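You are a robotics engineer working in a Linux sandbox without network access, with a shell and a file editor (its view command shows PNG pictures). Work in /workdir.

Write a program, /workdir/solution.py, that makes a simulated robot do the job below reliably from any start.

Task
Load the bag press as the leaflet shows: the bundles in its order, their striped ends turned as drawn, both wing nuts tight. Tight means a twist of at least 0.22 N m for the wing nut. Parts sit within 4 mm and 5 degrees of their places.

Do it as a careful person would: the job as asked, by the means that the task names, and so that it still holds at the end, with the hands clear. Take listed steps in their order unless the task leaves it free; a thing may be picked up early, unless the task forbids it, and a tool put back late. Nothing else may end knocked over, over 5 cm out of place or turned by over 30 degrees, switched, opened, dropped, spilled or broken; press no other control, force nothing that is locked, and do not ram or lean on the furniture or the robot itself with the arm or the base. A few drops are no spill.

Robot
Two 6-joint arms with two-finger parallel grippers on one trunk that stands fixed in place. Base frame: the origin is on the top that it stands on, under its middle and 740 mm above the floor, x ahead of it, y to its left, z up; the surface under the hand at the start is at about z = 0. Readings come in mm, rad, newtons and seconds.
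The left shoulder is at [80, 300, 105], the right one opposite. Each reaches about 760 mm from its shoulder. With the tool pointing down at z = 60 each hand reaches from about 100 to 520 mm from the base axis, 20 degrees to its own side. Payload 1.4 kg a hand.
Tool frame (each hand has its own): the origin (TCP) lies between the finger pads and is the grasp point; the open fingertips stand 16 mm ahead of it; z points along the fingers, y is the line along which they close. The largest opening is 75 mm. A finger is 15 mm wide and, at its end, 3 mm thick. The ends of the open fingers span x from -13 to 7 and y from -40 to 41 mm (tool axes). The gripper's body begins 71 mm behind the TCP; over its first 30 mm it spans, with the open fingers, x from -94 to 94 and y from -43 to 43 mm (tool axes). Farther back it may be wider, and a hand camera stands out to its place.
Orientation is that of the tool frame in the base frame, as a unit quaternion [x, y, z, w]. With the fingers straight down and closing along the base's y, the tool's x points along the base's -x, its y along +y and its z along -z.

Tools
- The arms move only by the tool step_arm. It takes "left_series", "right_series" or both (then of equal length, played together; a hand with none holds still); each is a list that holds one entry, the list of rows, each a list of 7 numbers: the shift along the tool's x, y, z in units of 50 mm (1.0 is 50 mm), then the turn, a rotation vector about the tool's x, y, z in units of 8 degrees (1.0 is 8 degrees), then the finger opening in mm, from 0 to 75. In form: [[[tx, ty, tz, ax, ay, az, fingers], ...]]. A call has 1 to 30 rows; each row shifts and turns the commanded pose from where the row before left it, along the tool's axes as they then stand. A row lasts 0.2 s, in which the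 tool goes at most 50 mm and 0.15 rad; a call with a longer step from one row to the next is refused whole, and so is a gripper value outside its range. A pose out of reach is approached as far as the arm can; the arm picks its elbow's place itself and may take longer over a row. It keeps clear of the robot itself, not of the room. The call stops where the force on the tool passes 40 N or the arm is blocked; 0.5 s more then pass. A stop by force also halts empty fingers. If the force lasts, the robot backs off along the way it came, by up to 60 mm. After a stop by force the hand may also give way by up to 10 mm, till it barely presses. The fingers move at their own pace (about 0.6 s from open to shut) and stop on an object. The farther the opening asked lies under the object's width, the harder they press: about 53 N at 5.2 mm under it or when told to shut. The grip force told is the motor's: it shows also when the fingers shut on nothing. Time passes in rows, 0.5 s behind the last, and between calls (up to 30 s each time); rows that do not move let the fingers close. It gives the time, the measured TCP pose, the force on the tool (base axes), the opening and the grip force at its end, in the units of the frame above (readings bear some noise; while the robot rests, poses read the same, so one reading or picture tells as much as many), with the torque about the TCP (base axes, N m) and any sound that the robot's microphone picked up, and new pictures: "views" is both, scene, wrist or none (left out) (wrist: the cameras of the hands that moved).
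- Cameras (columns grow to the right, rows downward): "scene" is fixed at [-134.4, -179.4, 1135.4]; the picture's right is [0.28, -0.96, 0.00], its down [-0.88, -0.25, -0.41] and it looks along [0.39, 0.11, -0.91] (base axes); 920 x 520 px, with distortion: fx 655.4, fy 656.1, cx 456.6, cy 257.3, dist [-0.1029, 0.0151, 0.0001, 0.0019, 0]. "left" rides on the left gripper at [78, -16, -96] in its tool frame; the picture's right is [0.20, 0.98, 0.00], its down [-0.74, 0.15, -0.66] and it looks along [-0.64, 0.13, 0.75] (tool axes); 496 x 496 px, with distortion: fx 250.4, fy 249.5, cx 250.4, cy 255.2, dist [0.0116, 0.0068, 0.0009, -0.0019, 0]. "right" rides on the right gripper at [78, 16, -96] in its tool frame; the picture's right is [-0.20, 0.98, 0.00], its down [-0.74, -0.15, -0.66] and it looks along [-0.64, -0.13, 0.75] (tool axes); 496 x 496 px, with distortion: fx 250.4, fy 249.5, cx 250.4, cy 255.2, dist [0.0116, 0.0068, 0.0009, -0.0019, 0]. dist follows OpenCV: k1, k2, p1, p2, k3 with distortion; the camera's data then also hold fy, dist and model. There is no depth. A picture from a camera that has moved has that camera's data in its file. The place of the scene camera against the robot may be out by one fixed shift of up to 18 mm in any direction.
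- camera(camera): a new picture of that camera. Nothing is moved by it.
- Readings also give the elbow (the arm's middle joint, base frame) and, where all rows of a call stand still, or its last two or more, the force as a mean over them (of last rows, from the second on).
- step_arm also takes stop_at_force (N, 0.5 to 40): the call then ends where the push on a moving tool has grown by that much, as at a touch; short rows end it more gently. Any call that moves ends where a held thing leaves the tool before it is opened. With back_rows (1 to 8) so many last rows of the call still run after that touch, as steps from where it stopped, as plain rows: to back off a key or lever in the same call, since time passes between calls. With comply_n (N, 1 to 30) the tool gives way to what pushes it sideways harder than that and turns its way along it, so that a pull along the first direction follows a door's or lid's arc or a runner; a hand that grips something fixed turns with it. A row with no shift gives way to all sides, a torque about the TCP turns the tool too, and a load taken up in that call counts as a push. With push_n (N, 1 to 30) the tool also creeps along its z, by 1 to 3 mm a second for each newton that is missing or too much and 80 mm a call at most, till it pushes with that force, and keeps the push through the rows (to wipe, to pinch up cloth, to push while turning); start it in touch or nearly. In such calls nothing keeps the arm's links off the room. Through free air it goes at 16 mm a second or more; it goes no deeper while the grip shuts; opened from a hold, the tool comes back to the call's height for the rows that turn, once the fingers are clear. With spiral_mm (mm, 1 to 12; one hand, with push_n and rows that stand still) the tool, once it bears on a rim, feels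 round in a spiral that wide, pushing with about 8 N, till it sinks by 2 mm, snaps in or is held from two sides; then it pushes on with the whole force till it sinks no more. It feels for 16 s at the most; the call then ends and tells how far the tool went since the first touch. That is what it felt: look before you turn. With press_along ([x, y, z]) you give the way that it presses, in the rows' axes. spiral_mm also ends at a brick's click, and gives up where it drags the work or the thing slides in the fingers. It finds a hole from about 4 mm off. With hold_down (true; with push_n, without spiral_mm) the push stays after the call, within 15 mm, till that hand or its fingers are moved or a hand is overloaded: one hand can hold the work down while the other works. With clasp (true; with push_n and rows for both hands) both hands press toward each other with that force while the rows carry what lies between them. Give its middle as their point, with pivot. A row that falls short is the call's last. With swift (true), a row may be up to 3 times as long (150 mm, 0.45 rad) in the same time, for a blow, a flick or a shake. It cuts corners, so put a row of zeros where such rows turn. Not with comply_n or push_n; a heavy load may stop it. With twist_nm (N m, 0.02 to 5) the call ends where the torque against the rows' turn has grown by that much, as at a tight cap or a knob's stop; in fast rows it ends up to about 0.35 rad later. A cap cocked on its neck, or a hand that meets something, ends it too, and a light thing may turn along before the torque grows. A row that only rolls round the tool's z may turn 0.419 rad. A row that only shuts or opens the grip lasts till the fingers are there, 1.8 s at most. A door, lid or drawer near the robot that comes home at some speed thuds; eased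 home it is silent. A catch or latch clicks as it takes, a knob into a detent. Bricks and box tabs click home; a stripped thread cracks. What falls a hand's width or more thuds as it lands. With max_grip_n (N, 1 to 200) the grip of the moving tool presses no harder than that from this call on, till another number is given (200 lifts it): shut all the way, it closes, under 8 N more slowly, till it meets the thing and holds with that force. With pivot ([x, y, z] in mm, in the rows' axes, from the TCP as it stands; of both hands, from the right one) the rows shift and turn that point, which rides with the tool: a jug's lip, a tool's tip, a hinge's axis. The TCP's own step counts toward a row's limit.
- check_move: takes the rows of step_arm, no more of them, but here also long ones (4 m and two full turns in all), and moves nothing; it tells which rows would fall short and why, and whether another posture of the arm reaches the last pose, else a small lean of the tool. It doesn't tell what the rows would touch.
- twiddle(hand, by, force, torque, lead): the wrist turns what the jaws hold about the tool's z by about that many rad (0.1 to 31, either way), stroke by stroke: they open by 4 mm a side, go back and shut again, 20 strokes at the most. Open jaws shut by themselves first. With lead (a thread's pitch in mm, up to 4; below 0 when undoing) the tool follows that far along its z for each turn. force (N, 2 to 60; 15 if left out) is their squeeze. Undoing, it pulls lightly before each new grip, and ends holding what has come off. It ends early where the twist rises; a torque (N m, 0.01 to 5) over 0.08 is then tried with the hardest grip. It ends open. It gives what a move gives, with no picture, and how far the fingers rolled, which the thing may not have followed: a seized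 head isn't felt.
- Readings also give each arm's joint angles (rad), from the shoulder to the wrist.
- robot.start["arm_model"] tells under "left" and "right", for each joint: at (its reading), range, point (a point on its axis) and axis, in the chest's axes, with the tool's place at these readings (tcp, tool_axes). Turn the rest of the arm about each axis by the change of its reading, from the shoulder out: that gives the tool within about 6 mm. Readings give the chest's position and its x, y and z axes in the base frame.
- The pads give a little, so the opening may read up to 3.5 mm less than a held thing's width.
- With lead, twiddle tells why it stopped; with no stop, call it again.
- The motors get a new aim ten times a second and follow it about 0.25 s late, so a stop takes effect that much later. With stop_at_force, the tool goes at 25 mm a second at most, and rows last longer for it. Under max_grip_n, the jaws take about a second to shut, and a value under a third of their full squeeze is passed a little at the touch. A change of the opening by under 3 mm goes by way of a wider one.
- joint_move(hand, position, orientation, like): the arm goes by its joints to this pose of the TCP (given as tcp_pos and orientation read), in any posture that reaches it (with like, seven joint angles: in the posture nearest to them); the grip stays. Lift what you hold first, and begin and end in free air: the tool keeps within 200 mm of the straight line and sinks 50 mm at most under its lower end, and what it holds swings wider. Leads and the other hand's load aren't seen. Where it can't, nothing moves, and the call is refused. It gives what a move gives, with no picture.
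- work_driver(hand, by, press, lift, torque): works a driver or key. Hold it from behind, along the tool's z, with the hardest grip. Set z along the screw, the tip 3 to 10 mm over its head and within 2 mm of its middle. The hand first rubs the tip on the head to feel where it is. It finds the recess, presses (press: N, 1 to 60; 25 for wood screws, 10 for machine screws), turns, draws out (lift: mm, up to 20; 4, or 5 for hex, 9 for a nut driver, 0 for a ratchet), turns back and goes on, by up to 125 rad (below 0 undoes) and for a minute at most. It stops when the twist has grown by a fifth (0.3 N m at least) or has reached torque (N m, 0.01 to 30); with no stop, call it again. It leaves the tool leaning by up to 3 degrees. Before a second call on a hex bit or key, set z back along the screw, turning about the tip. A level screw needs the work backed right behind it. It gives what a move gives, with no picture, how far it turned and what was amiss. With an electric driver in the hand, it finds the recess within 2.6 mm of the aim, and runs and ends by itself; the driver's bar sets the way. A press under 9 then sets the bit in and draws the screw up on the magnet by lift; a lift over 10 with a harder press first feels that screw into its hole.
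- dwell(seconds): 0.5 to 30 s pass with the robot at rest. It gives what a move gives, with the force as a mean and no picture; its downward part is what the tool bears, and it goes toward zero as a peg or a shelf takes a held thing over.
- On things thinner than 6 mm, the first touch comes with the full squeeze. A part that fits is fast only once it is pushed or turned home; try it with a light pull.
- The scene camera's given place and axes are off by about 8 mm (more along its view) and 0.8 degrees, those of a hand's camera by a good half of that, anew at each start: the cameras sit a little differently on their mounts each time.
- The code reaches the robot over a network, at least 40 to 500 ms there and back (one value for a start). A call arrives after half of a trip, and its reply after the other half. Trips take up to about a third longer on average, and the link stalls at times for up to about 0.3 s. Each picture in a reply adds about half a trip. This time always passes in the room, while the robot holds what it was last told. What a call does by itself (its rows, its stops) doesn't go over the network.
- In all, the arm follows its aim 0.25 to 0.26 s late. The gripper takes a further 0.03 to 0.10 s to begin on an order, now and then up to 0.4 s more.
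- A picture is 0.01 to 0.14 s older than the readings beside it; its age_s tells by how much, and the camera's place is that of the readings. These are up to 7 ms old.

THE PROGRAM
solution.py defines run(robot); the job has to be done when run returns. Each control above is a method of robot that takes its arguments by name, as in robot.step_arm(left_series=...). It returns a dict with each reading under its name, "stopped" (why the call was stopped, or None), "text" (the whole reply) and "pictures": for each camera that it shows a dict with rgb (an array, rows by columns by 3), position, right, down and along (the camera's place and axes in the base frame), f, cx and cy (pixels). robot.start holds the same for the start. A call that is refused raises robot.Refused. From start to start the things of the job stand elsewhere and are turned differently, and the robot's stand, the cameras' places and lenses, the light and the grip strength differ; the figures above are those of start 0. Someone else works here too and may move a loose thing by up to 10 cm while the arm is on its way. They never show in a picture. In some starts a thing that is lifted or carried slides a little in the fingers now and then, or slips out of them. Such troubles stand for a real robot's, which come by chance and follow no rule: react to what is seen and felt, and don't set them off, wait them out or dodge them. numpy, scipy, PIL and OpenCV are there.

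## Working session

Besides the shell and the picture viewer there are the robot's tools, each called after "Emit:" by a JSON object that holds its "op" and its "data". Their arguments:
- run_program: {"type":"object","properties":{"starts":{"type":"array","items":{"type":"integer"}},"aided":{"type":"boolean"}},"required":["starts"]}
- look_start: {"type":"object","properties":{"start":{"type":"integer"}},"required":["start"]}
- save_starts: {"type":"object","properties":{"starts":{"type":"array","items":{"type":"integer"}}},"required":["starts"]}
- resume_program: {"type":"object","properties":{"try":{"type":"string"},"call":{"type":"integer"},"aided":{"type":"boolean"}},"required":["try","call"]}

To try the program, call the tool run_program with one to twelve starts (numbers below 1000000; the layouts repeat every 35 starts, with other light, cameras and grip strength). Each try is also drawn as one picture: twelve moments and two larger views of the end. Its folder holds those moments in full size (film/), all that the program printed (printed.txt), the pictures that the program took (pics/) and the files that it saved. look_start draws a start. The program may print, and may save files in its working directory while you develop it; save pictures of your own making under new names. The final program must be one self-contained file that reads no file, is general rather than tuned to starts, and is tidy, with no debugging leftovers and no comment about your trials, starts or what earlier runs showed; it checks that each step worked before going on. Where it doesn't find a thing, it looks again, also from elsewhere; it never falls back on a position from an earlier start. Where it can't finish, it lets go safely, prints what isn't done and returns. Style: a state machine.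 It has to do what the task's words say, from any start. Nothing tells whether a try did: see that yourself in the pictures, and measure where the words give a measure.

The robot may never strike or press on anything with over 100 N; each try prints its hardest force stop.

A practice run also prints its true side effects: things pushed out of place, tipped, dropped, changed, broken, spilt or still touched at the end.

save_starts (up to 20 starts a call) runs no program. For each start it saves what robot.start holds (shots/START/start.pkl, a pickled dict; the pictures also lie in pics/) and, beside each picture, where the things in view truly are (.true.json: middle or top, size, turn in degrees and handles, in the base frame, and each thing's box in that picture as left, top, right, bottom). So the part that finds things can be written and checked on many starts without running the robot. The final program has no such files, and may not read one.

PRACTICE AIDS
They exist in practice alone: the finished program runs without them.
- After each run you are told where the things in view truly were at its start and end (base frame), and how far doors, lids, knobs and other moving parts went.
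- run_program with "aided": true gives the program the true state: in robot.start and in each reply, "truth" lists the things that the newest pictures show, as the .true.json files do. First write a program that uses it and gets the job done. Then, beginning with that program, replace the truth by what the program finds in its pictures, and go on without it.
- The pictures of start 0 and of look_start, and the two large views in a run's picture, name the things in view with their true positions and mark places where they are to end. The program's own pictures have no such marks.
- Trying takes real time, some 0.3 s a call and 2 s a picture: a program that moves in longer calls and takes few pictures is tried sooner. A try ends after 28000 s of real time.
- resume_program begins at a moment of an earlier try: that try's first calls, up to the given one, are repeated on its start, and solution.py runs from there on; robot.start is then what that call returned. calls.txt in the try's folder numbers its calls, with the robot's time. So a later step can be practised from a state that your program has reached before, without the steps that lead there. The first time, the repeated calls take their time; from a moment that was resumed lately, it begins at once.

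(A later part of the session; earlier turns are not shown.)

Emit:
{"op": "run_program", "data": {"starts": [4000,4001,4002,4003,4004,4005,4006,4007,4008,4009]}}

```text
start 4000: the program ran to its end; ended at 1589 s after 953 calls; force stops 0; side effects: none; picture: runs/053_start4000/film.png
truly, at the start (base frame, mm): orange bundle middle [252.0, 363.0, 10.0], turned 174.0 degrees; press board middle [395.0, -62.0, 5.0], turned 89.0 degrees; purple bundle middle [266.0, 267.0, 10.0], turned -5.0 degrees; press board middle [274.0, -307.0, 5.0], turned -4.0 degrees; pink bundle middle [421.0, 546.0, 10.0], turned -86.0 degrees; top beam middle [322.0, -410.0, 9.0], turned -172.0 degrees; spacer sleeve middle [456.0, 120.0, 15.0], turned -162.0 degrees; spacer sleeve middle [197.0, 149.0, 15.0], turned 157.0 degrees; thick washer middle [112.0, -109.0, 4.0], turned -59.0 degrees; thick washer middle [467.0, -186.0, 4.0], turned -9.0 degrees; wing nut middle [464.0, 240.0, 13.0], turned 100.0 degrees; wing nut middle [75.0, 56.0, 13.0], turned 70.0 degrees; blotting paper ream middle [600.0, 490.0, 15.0], turned -88.0 degrees; leaflet middle [599.0, 60.0, 133.0], turned -91.0 degrees
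truly, at the end (base frame, mm): orange bundle middle [280.0, 50.0, 40.0], turned -89.0 degrees; press board middle [280.0, 49.0, 54.0], turned 90.0 degrees; purple bundle middle [281.0, 50.0, 68.0], turned 90.0 degrees; press board middle [281.0, 49.0, 82.0], turned 90.0 degrees; pink bundle middle [280.0, 50.0, 97.0], turned -90.0 degrees; top beam middle [281.0, 50.0, 116.0], turned -90.0 degrees; spacer sleeve middle [279.0, -65.0, 140.0], turned -146.0 degrees; spacer sleeve middle [281.0, 165.0, 140.0], turned 105.0 degrees; thick washer middle [281.0, 165.0, 159.0], turned 30.0 degrees; thick washer middle [281.0, -65.0, 159.0], turned 92.0 degrees; wing nut middle [280.0, 165.0, 176.0], turned 179.0 degrees; wing nut middle [280.0, -65.0, 176.0], turned 80.0 degrees
The leaflet shows: orange striped to the right, purple striped to the left, pink striped to the right
The press is loaded and both nuts are tight.

start 4001: the program ran to its end; ended at 1515 s after 920 calls; force stops 0; side effects: none; picture: runs/053_start4001/film.png
truly, at the start (base frame, mm): orange bundle middle [385.0, 410.0, 10.0], turned -10.0 degrees; press board middle [336.0, -98.0, 5.0], turned 13.0 degrees; purple bundle middle [252.0, 309.0, 10.0], turned 171.0 degrees; press board middle [354.0, -233.0, 5.0], turned 5.0 degrees; pink bundle middle [162.0, 471.0, 10.0], turned 136.0 degrees; top beam middle [468.0, -341.0, 9.0], turned 171.0 degrees; spacer sleeve middle [437.0, 97.0, 15.0], turned 106.0 degrees; spacer sleeve middle [165.0, 217.0, 15.0], turned -43.0 degrees; thick washer middle [170.0, 19.0, 4.0], turned -69.0 degrees; thick washer middle [430.0, 23.0, 4.0], turned -157.0 degrees; wing nut middle [455.0, 163.0, 13.0], turned 137.0 degrees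; wing nut middle [236.0, 81.0, 13.0], turned -80.0 degrees; leaflet middle [655.0, 109.0, 133.0], turned -88.0 degrees; blotting paper ream middle [650.0, 540.0, 15.0], turned -88.0 degrees
truly, at the end (base frame, mm): orange bundle middle [330.0, 99.0, 40.0], turned -90.0 degrees; press board middle [330.0, 100.0, 82.0], turned -90.0 degrees; purple bundle middle [330.0, 100.0, 68.0], turned 90.0 degrees; press board middle [330.0, 99.0, 54.0], turned 90.0 degrees; pink bundle middle [330.0, 99.0, 97.0], turned -90.0 degrees; top beam middle [330.0, 100.0, 116.0], turned -90.0 degrees; spacer sleeve middle [330.0, 216.0, 140.0], turned -163.0 degrees; spacer sleeve middle [330.0, -15.0, 140.0], turned -66.0 degrees; thick washer middle [331.0, -15.0, 159.0], turned -9.0 degrees; thick washer middle [331.0, 216.0, 159.0], turned -93.0 degrees; wing nut middle [330.0, 215.0, 176.0], turned -150.0 degrees; wing nut middle [330.0, -15.0, 176.0], turned 179.0 degrees
The leaflet shows: orange striped to the right, purple striped to the left, pink striped to the right
Setback in take: the board lies askew in the fingers
The press is loaded and both nuts are tight.

start 4002: the program ran to its end; ended at 1327 s after 853 calls; force stops 0; side effects: none; picture: runs/053_start4002/film.png
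truly, at the start (base frame, mm): orange bundle middle [300.0, 331.0, 10.0], turned 10.0 degrees; press board middle [325.0, -237.0, 5.0], turned -2.0 degrees; purple bundle middle [303.0, 218.0, 10.0], turned 18.0 degrees; press board middle [347.0, -331.0, 5.0], turned -1.0 degrees; pink bundle middle [309.0, 459.0, 10.0], turned 176.0 degrees; top beam middle [311.0, -447.0, 9.0], turned 161.0 degrees; spacer sleeve middle [220.0, -57.0, 15.0], turned -19.0 degrees; spacer sleeve middle [153.0, -97.0, 15.0], turned -91.0 degrees; thick washer middle [434.0, 43.0, 4.0], turned -118.0 degrees; thick washer middle [446.0, -18.0, 4.0], turned -34.0 degrees; wing nut middle [135.0, 137.0, 13.0], turned 78.0 degrees; wing nut middle [509.0, -83.0, 13.0], turned 99.0 degrees; blotting paper ream middle [650.0, 440.0, 15.0], turned -88.0 degrees; leaflet middle [654.0, -87.0, 133.0], turned -89.0 degrees
truly, at the end (base frame, mm): orange bundle middle [329.0, 0.0, 40.0], turned -90.0 degrees; press board middle [330.0, -1.0, 54.0], turned 90.0 degrees; purple bundle middle [331.0, -1.0, 68.0], turned 90.0 degrees; press board middle [330.0, -1.0, 82.0], turned 90.0 degrees; pink bundle middle [331.0, 0.0, 97.0], turned -90.0 degrees; top beam middle [330.0, 1.0, 116.0], turned -90.0 degrees; spacer sleeve middle [331.0, 115.0, 140.0], turned 35.0 degrees; spacer sleeve middle [330.0, -114.0, 140.0], turned -85.0 degrees; thick washer middle [331.0, 115.0, 159.0], turned -66.0 degrees; thick washer middle [331.0, -115.0, 159.0], turned -101.0 degrees; wing nut middle [330.0, 115.0, 176.0], turned 43.0 degrees; wing nut middle [330.0, -115.0, 176.0], turned 1.0 degrees
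The leaflet shows: orange striped to the right, purple striped to the left, pink striped to the right
The press is loaded and both nuts are tight.

start 4003: the program ran to its end; ended at 1481 s after 865 calls; force stops 0; side effects: none; picture: runs/053_start4003/film.png
truly, at the start (base frame, mm): orange bundle middle [185.0, 109.0, 10.0], turned -2.0 degrees; press board middle [177.0, -454.0, 5.0], turned -4.0 degrees; purple bundle middle [395.0, 47.0, 10.0], turned 15.0 degrees; press board middle [422.0, -431.0, 5.0], turned -101.0 degrees; pink bundle middle [415.0, 293.0, 10.0], turned -43.0 degrees; top beam middle [290.0, -687.0, 9.0], turned -172.0 degrees; spacer sleeve middle [477.0, -94.0, 15.0], turned -157.0 degrees; spacer sleeve middle [510.0, -209.0, 15.0], turned -120.0 degrees; thick washer middle [151.0, -125.0, 4.0], turned 96.0 degrees; thick washer middle [231.0, -139.0, 4.0], turned 153.0 degrees; wing nut middle [415.0, -128.0, 13.0], turned -106.0 degrees; wing nut middle [436.0, -212.0, 13.0], turned 150.0 degrees; leaflet middle [661.0, -197.0, 133.0], turned -90.0 degrees; blotting paper ream middle [650.0, 240.0, 15.0], turned -88.0 degrees
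truly, at the end (base frame, mm): orange bundle middle [330.0, -200.0, 40.0], turned -90.0 degrees; press board middle [331.0, -201.0, 82.0], turned 90.0 degrees; purple bundle middle [331.0, -201.0, 68.0], turned 90.0 degrees; press board middle [329.0, -200.0, 54.0], turned 90.0 degrees; pink bundle middle [330.0, -200.0, 97.0], turned -91.0 degrees; top beam middle [330.0, -201.0, 116.0], turned -90.0 degrees; spacer sleeve middle [331.0, -84.0, 140.0], turned 174.0 degrees; spacer sleeve middle [330.0, -315.0, 140.0], turned -111.0 degrees; thick washer middle [331.0, -315.0, 159.0], turned -38.0 degrees; thick washer middle [331.0, -85.0, 159.0], turned -170.0 degrees; wing nut middle [330.0, -85.0, 176.0], turned -41.0 degrees; wing nut middle [330.0, -315.0, 176.0], turned 138.0 degrees
The leaflet shows: orange striped to the right, purple striped to the left, pink striped to the right
The press is loaded and both nuts are tight.

start 4004: the program ran to its end; ended at 1296 s after 830 calls; force stops 0; side effects: none; picture: runs/053_start4004/film.png
truly, at the start (base frame, mm): orange bundle middle [432.0, 284.0, 10.0], turned -9.0 degrees; press board middle [362.0, -216.0, 5.0], turned -4.0 degrees; purple bundle middle [91.0, 113.0, 10.0], turned 89.0 degrees; press board middle [264.0, -320.0, 5.0], turned 7.0 degrees; pink bundle middle [409.0, 414.0, 10.0], turned 1.0 degrees; top beam middle [315.0, -446.0, 9.0], turned 17.0 degrees; spacer sleeve middle [206.0, 12.0, 15.0], turned -116.0 degrees; spacer sleeve middle [421.0, -6.0, 15.0], turned -157.0 degrees; thick washer middle [444.0, 72.0, 4.0], turned -77.0 degrees; thick washer middle [79.0, -67.0, 4.0], turned 5.0 degrees; wing nut middle [422.0, 144.0, 13.0], turned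 -43.0 degrees; wing nut middle [453.0, -137.0, 13.0], turned 83.0 degrees; blotting paper ream middle [650.0, 440.0, 15.0], turned -88.0 degrees; leaflet middle [653.0, -41.0, 133.0], turned -90.0 degrees
truly, at the end (base frame, mm): orange bundle middle [330.0, -1.0, 40.0], turned -89.0 degrees; press board middle [331.0, 1.0, 54.0], turned 90.0 degrees; purple bundle middle [331.0, 0.0, 68.0], turned 90.0 degrees; press board middle [331.0, -1.0, 82.0], turned 90.0 degrees; pink bundle middle [331.0, -1.0, 97.0], turned -90.0 degrees; top beam middle [331.0, 0.0, 116.0], turned 90.0 degrees; spacer sleeve middle [330.0, -115.0, 140.0], turned -171.0 degrees; spacer sleeve middle [331.0, 115.0, 140.0], turned 145.0 degrees; thick washer middle [331.0, 115.0, 159.0], turned -19.0 degrees; thick washer middle [330.0, -114.0, 158.0], turned -77.0 degrees; wing nut middle [330.0, 115.0, 176.0], turned -20.0 degrees; wing nut middle [330.0, -115.0, 176.0], turned -25.0 degrees
The leaflet shows: orange striped to the right, purple striped to the left, pink striped to the right
The press is loaded and both nuts are tight.

start 4005: the program ran to its end; ended at 1686 s after 883 calls; force stops 0; side effects: none; picture: runs/053_start4005/film.png
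truly, at the start (base frame, mm): orange bundle middle [435.0, 317.0, 10.0], turned 7.0 degrees; press board middle [400.0, -204.0, 5.0], turned -5.0 degrees; purple bundle middle [375.0, 213.0, 10.0], turned 7.0 degrees; press board middle [349.0, -336.0, 5.0], turned -8.0 degrees; pink bundle middle [306.0, 425.0, 10.0], turned 18.0 degrees; top beam middle [329.0, -498.0, 9.0], turned -151.0 degrees; spacer sleeve middle [89.0, 79.0, 15.0], turned 70.0 degrees; spacer sleeve middle [107.0, -175.0, 15.0], turned 73.0 degrees; thick washer middle [243.0, -94.0, 4.0], turned 26.0 degrees; thick washer middle [118.0, -34.0, 4.0], turned -137.0 degrees; wing nut middle [190.0, 49.0, 13.0], turned 72.0 degrees; wing nut middle [455.0, -51.0, 13.0], turned 36.0 degrees; blotting paper ream middle [650.0, 440.0, 15.0], turned -88.0 degrees; leaflet middle [657.0, 8.0, 133.0], turned -90.0 degrees
truly, at the end (base frame, mm): orange bundle middle [330.0, 0.0, 40.0], turned -90.0 degrees; press board middle [329.0, -1.0, 54.0], turned 90.0 degrees; purple bundle middle [331.0, -1.0, 68.0], turned 90.0 degrees; press board middle [330.0, -1.0, 82.0], turned 90.0 degrees; pink bundle middle [330.0, 0.0, 97.0], turned -90.0 degrees; top beam middle [331.0, 0.0, 116.0], turned -90.0 degrees; spacer sleeve middle [331.0, 115.0, 140.0], turned 80.0 degrees; spacer sleeve middle [330.0, -114.0, 140.0], turned 138.0 degrees; thick washer middle [331.0, 115.0, 159.0], turned 33.0 degrees; thick washer middle [331.0, -115.0, 159.0], turned 75.0 degrees; wing nut middle [330.0, 115.0, 176.0], turned 166.0 degrees; wing nut middle [330.0, -115.0, 176.0], turned 60.0 degrees
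The leaflet shows: orange striped to the right, purple striped to the left, pink striped to the right
The press is loaded and both nuts are tight.

start 4006: the program ran to its end; ended at 1595 s after 891 calls; force stops 0; side effects: none; picture: runs/053_start4006/film.png
truly, at the start (base frame, mm): orange bundle middle [243.0, 312.0, 10.0], turned 14.0 degrees; press board middle [185.0, -190.0, 5.0], turned 179.0 degrees; purple bundle middle [451.0, 277.0, 10.0], turned -7.0 degrees; press board middle [480.0, -251.0, 5.0], turned 9.0 degrees; pink bundle middle [397.0, 476.0, 10.0], turned -178.0 degrees; top beam middle [230.0, -448.0, 9.0], turned 146.0 degrees; spacer sleeve middle [525.0, 125.0, 15.0], turned -156.0 degrees; spacer sleeve middle [221.0, 50.0, 15.0], turned -90.0 degrees; thick washer middle [121.0, 83.0, 4.0], turned 138.0 degrees; thick washer middle [225.0, -103.0, 4.0], turned 65.0 degrees; wing nut middle [181.0, 228.0, 13.0], turned -175.0 degrees; wing nut middle [480.0, -76.0, 13.0], turned 96.0 degrees; blotting paper ream middle [650.0, 490.0, 15.0], turned -88.0 degrees; leaflet middle [664.0, 73.0, 133.0], turned -91.0 degrees
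truly, at the end (base frame, mm): orange bundle middle [329.0, 51.0, 40.0], turned -90.0 degrees; press board middle [329.0, 49.0, 54.0], turned -90.0 degrees; purple bundle middle [330.0, 51.0, 68.0], turned 90.0 degrees; press board middle [331.0, 50.0, 82.0], turned 90.0 degrees; pink bundle middle [330.0, 50.0, 97.0], turned -90.0 degrees; top beam middle [331.0, 49.0, 116.0], turned -90.0 degrees; spacer sleeve middle [330.0, -65.0, 139.0], turned -156.0 degrees; spacer sleeve middle [331.0, 165.0, 140.0], turned -28.0 degrees; thick washer middle [331.0, 165.0, 159.0], turned 163.0 degrees; thick washer middle [331.0, -65.0, 158.0], turned 151.0 degrees; wing nut middle [330.0, 165.0, 176.0], turned -171.0 degrees; wing nut middle [330.0, -65.0, 175.0], turned -24.0 degrees
The leaflet shows: orange striped to the right, purple striped to the left, pink striped to the right
The press is loaded and both nuts are tight.

start 4007: the program ran to its end; ended at 1492 s after 975 calls; force stops 0; side effects: none; picture: runs/053_start4007/film.png
truly, at the start (base frame, mm): orange bundle middle [276.0, 167.0, 10.0], turned -70.0 degrees; press board middle [363.0, -306.0, 5.0], turned -11.0 degrees; purple bundle middle [94.0, -15.0, 10.0], turned 87.0 degrees; press board middle [239.0, -433.0, 5.0], turned 1.0 degrees; pink bundle middle [419.0, 392.0, 10.0], turned 76.0 degrees; top beam middle [271.0, -525.0, 9.0], turned 177.0 degrees; spacer sleeve middle [239.0, -20.0, 15.0], turned 33.0 degrees; spacer sleeve middle [517.0, -103.0, 15.0], turned 61.0 degrees; thick washer middle [200.0, -73.0, 4.0], turned 115.0 degrees; thick washer middle [451.0, -97.0, 4.0], turned 15.0 degrees; wing nut middle [390.0, 259.0, 13.0], turned -26.0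 degrees; wing nut middle [449.0, 124.0, 13.0], turned 76.0 degrees; blotting paper ream middle [650.0, 340.0, 15.0], turned -88.0 degrees; leaflet middle [656.0, -96.0, 133.0], turned -90.0 degrees
truly, at the end (base frame, mm): orange bundle middle [331.0, -101.0, 40.0], turned -89.0 degrees; press board middle [329.0, -101.0, 54.0], turned 90.0 degrees; purple bundle middle [330.0, -100.0, 68.0], turned 90.0 degrees; press board middle [331.0, -100.0, 82.0], turned 90.0 degrees; pink bundle middle [330.0, -102.0, 97.0], turned -90.0 degrees; top beam middle [331.0, -99.0, 116.0], turned -90.0 degrees; thick washer middle [331.0, 16.0, 159.0], turned 80.0 degrees; thick washer middle [330.0, -215.0, 158.0], turned -55.0 degrees; wing nut middle [330.0, -215.0, 175.0], turned 116.0 degrees; wing nut middle [330.0, 15.0, 176.0], turned 80.0 degrees
The leaflet shows: orange striped to the right, purple striped to the left, pink striped to the right
The press is loaded and both nuts are tight.

start 4008: the program ran to its end; ended at 1442 s after 1019 calls; force stops 0; side effects: none; picture: runs/053_start4008/film.png
truly, at the start (base frame, mm): orange bundle middle [113.0, -75.0, 10.0], turned -97.0 degrees; press board middle [433.0, -432.0, 5.0], turned -104.0 degrees; purple bundle middle [408.0, -95.0, 10.0], turned -21.0 degrees; press board middle [389.0, -637.0, 5.0], turned 1.0 degrees; pink bundle middle [280.0, 102.0, 10.0], turned -155.0 degrees; top beam middle [224.0, -808.0, 9.0], turned -8.0 degrees; spacer sleeve middle [216.0, -212.0, 15.0], turned -163.0 degrees; spacer sleeve middle [116.0, -447.0, 15.0], turned -2.0 degrees; thick washer middle [239.0, -295.0, 4.0], turned 4.0 degrees; thick washer middle [225.0, -149.0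, 4.0], turned 34.0 degrees; wing nut middle [564.0, -98.0, 13.0], turned -158.0 degrees; wing nut middle [185.0, -407.0, 13.0], turned 175.0 degrees; leaflet middle [649.0, -367.0, 133.0], turned -86.0 degrees; blotting paper ream middle [650.0, 140.0, 15.0], turned -88.0 degrees
truly, at the end (base frame, mm): orange bundle middle [330.0, -300.0, 40.0], turned -90.0 degrees; press board middle [331.0, -299.0, 54.0], turned -90.0 degrees; purple bundle middle [330.0, -299.0, 68.0], turned 90.0 degrees; press board middle [329.0, -301.0, 82.0], turned 90.0 degrees; pink bundle middle [330.0, -300.0, 97.0], turned -90.0 degrees; top beam middle [331.0, -301.0, 116.0], turned -90.0 degrees; spacer sleeve middle [330.0, -185.0, 140.0], turned 131.0 degrees; spacer sleeve middle [331.0, -415.0, 139.0], turned -63.0 degrees; thick washer middle [330.0, -416.0, 158.0], turned -2.0 degrees; thick washer middle [331.0, -185.0, 159.0], turned -41.0 degrees; wing nut middle [330.0, -185.0, 176.0], turned -110.0 degrees; wing nut middle [330.0, -415.0, 175.0], turned 62.0 degrees
The leaflet shows: orange striped to the right, purple striped to the left, pink striped to the right
The press is loaded and both nuts are tight.

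start 4009: the program ran to its end; ended at 1436 s after 880 calls; force stops 0; side effects: none; picture: runs/053_start4009/film.png
truly, at the start (base frame, mm): orange bundle middle [329.0, 294.0, 10.0], turned -2.0 degrees; press board middle [348.0, -206.0, 5.0], turned -168.0 degrees; purple bundle middle [171.0, 179.0, 10.0], turned 93.0 degrees; press board middle [262.0, -358.0, 5.0], turned 8.0 degrees; pink bundle middle [238.0, 464.0, 10.0], turned -179.0 degrees; top beam middle [311.0, -478.0, 9.0], turned -172.0 degrees; spacer sleeve middle [175.0, 41.0, 15.0], turned -142.0 degrees; spacer sleeve middle [104.0, 80.0, 15.0], turned -57.0 degrees; thick washer middle [345.0, 190.0, 4.0], turned 12.0 degrees; thick washer middle [101.0, -42.0, 4.0], turned -121.0 degrees; wing nut middle [390.0, 108.0, 13.0], turned 99.0 degrees; wing nut middle [153.0, -212.0, 13.0], turned -42.0 degrees; blotting paper ream middle [600.0, 440.0, 15.0], turned -88.0 degrees; leaflet middle [609.0, -27.0, 133.0], turned -91.0 degrees
truly, at the end (base frame, mm): orange bundle middle [280.0, 0.0, 40.0], turned -89.0 degrees; press board middle [280.0, -1.0, 54.0], turned -90.0 degrees; purple bundle middle [281.0, 0.0, 68.0], turned 90.0 degrees; press board middle [281.0, 0.0, 82.0], turned 90.0 degrees; pink bundle middle [280.0, -1.0, 97.0], turned -90.0 degrees; top beam middle [280.0, -1.0, 116.0], turned -90.0 degrees; spacer sleeve middle [281.0, 116.0, 140.0], turned -94.0 degrees; spacer sleeve middle [280.0, -116.0, 140.0], turned -146.0 degrees; thick washer middle [281.0, 115.0, 159.0], turned -110.0 degrees; thick washer middle [281.0, -114.0, 158.0], turned -165.0 degrees; wing nut middle [280.0, 115.0, 176.0], turned 179.0 degrees; wing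 nut middle [280.0, -115.0, 176.0], turned -23.0 degrees
The leaflet shows: orange striped to the right, purple striped to the left, pink striped to the right
The press is loaded and both nuts are tight.
```

```bash
cd /workdir && cmp solution.py runs/053_start4007/solution.py && echo same; python - <<'EOF'
import glob,cv2,numpy as np
r='/workdir/runs/053_start4007'
f=sorted((x for x in glob.glob(r+'/pics/*.png') if 'scene' not in x),key=lambda f:int(f.split('/')[-1].split('_')[0]))
film=cv2.imread(r+'/film.png')[610:990,:640]
pick=[f[k] for k in (-1,-2,-25,-55,-62,-68)]
ims=[cv2.imread(x) for x in pick]
top=np.hstack(ims[:3]); mid=np.hstack(ims[3:])
bot=cv2.copyMakeBorder(film,0,0,0,top.shape[1]-film.shape[1],0)
cv2.imwrite('/workdir/tmp/a.png',np.vstack([top,mid,bot]))
EOF
```

```text
same
```

View /workdir/tmp/a.png

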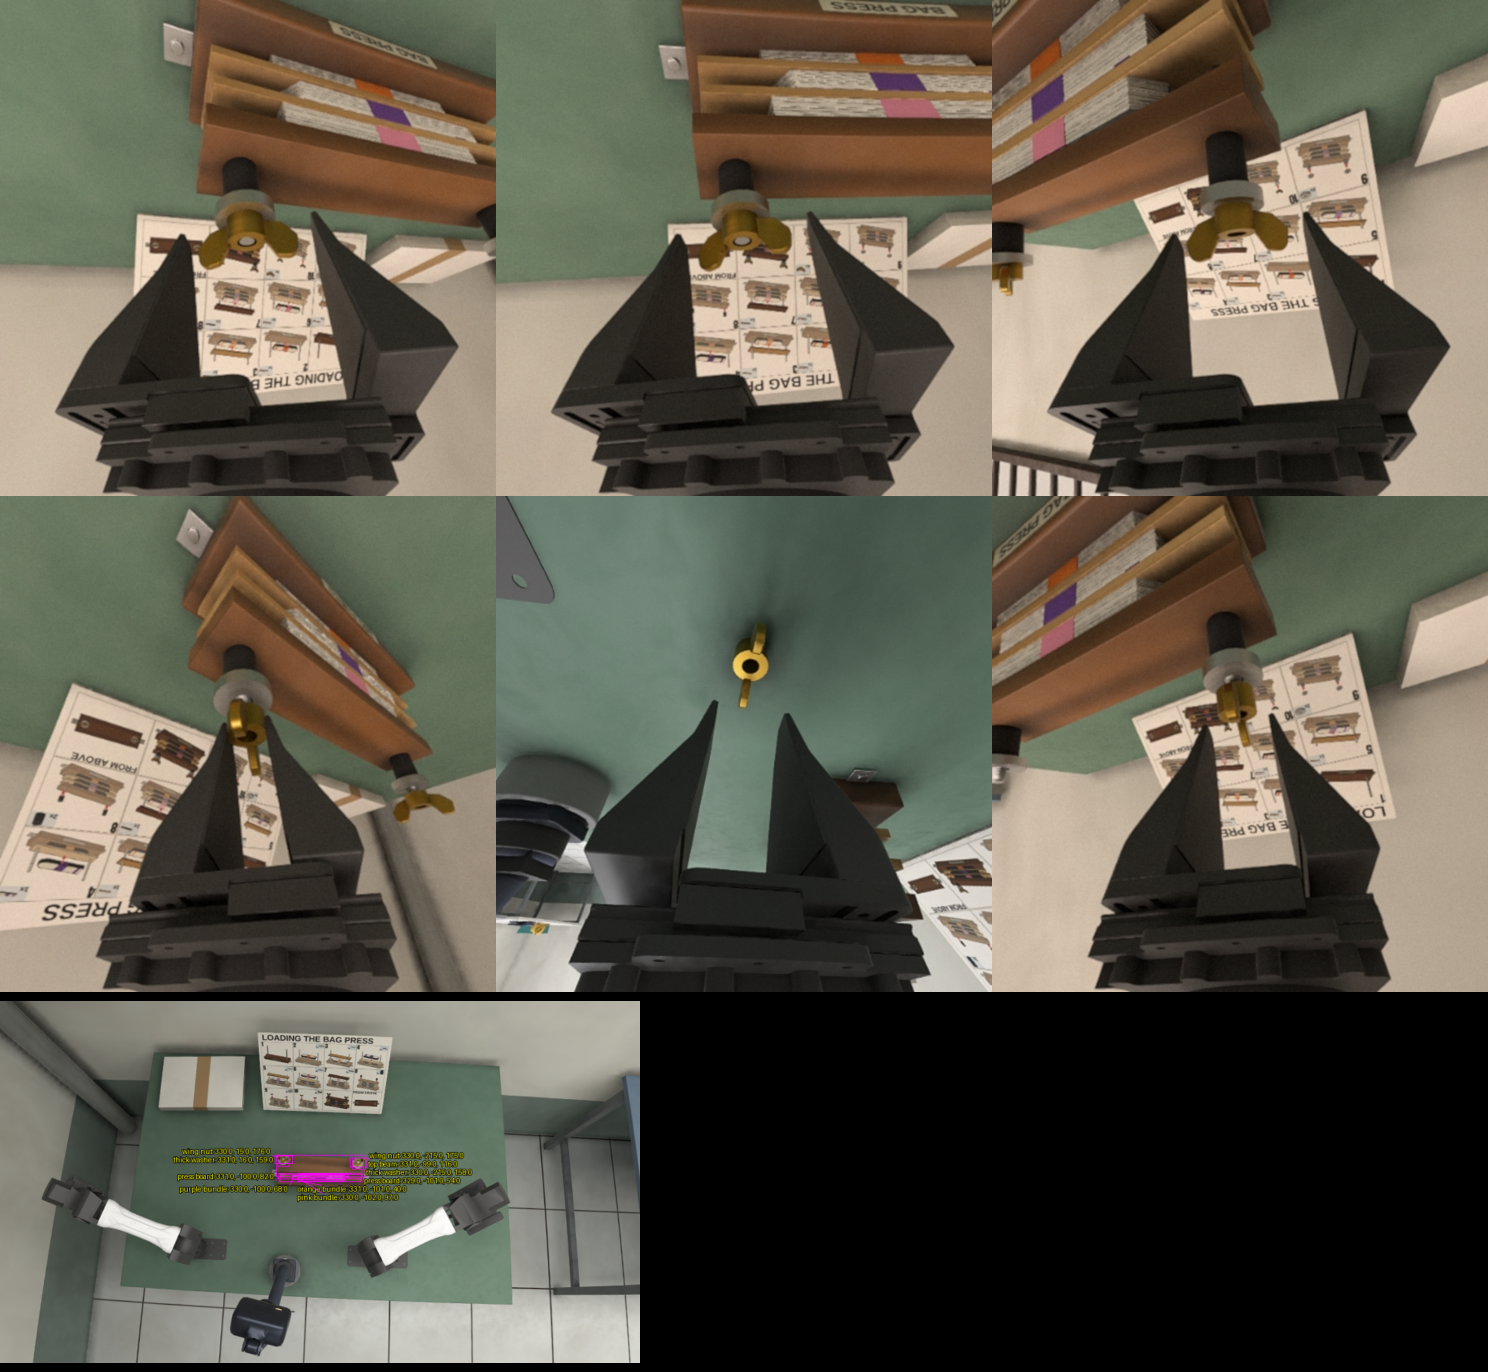

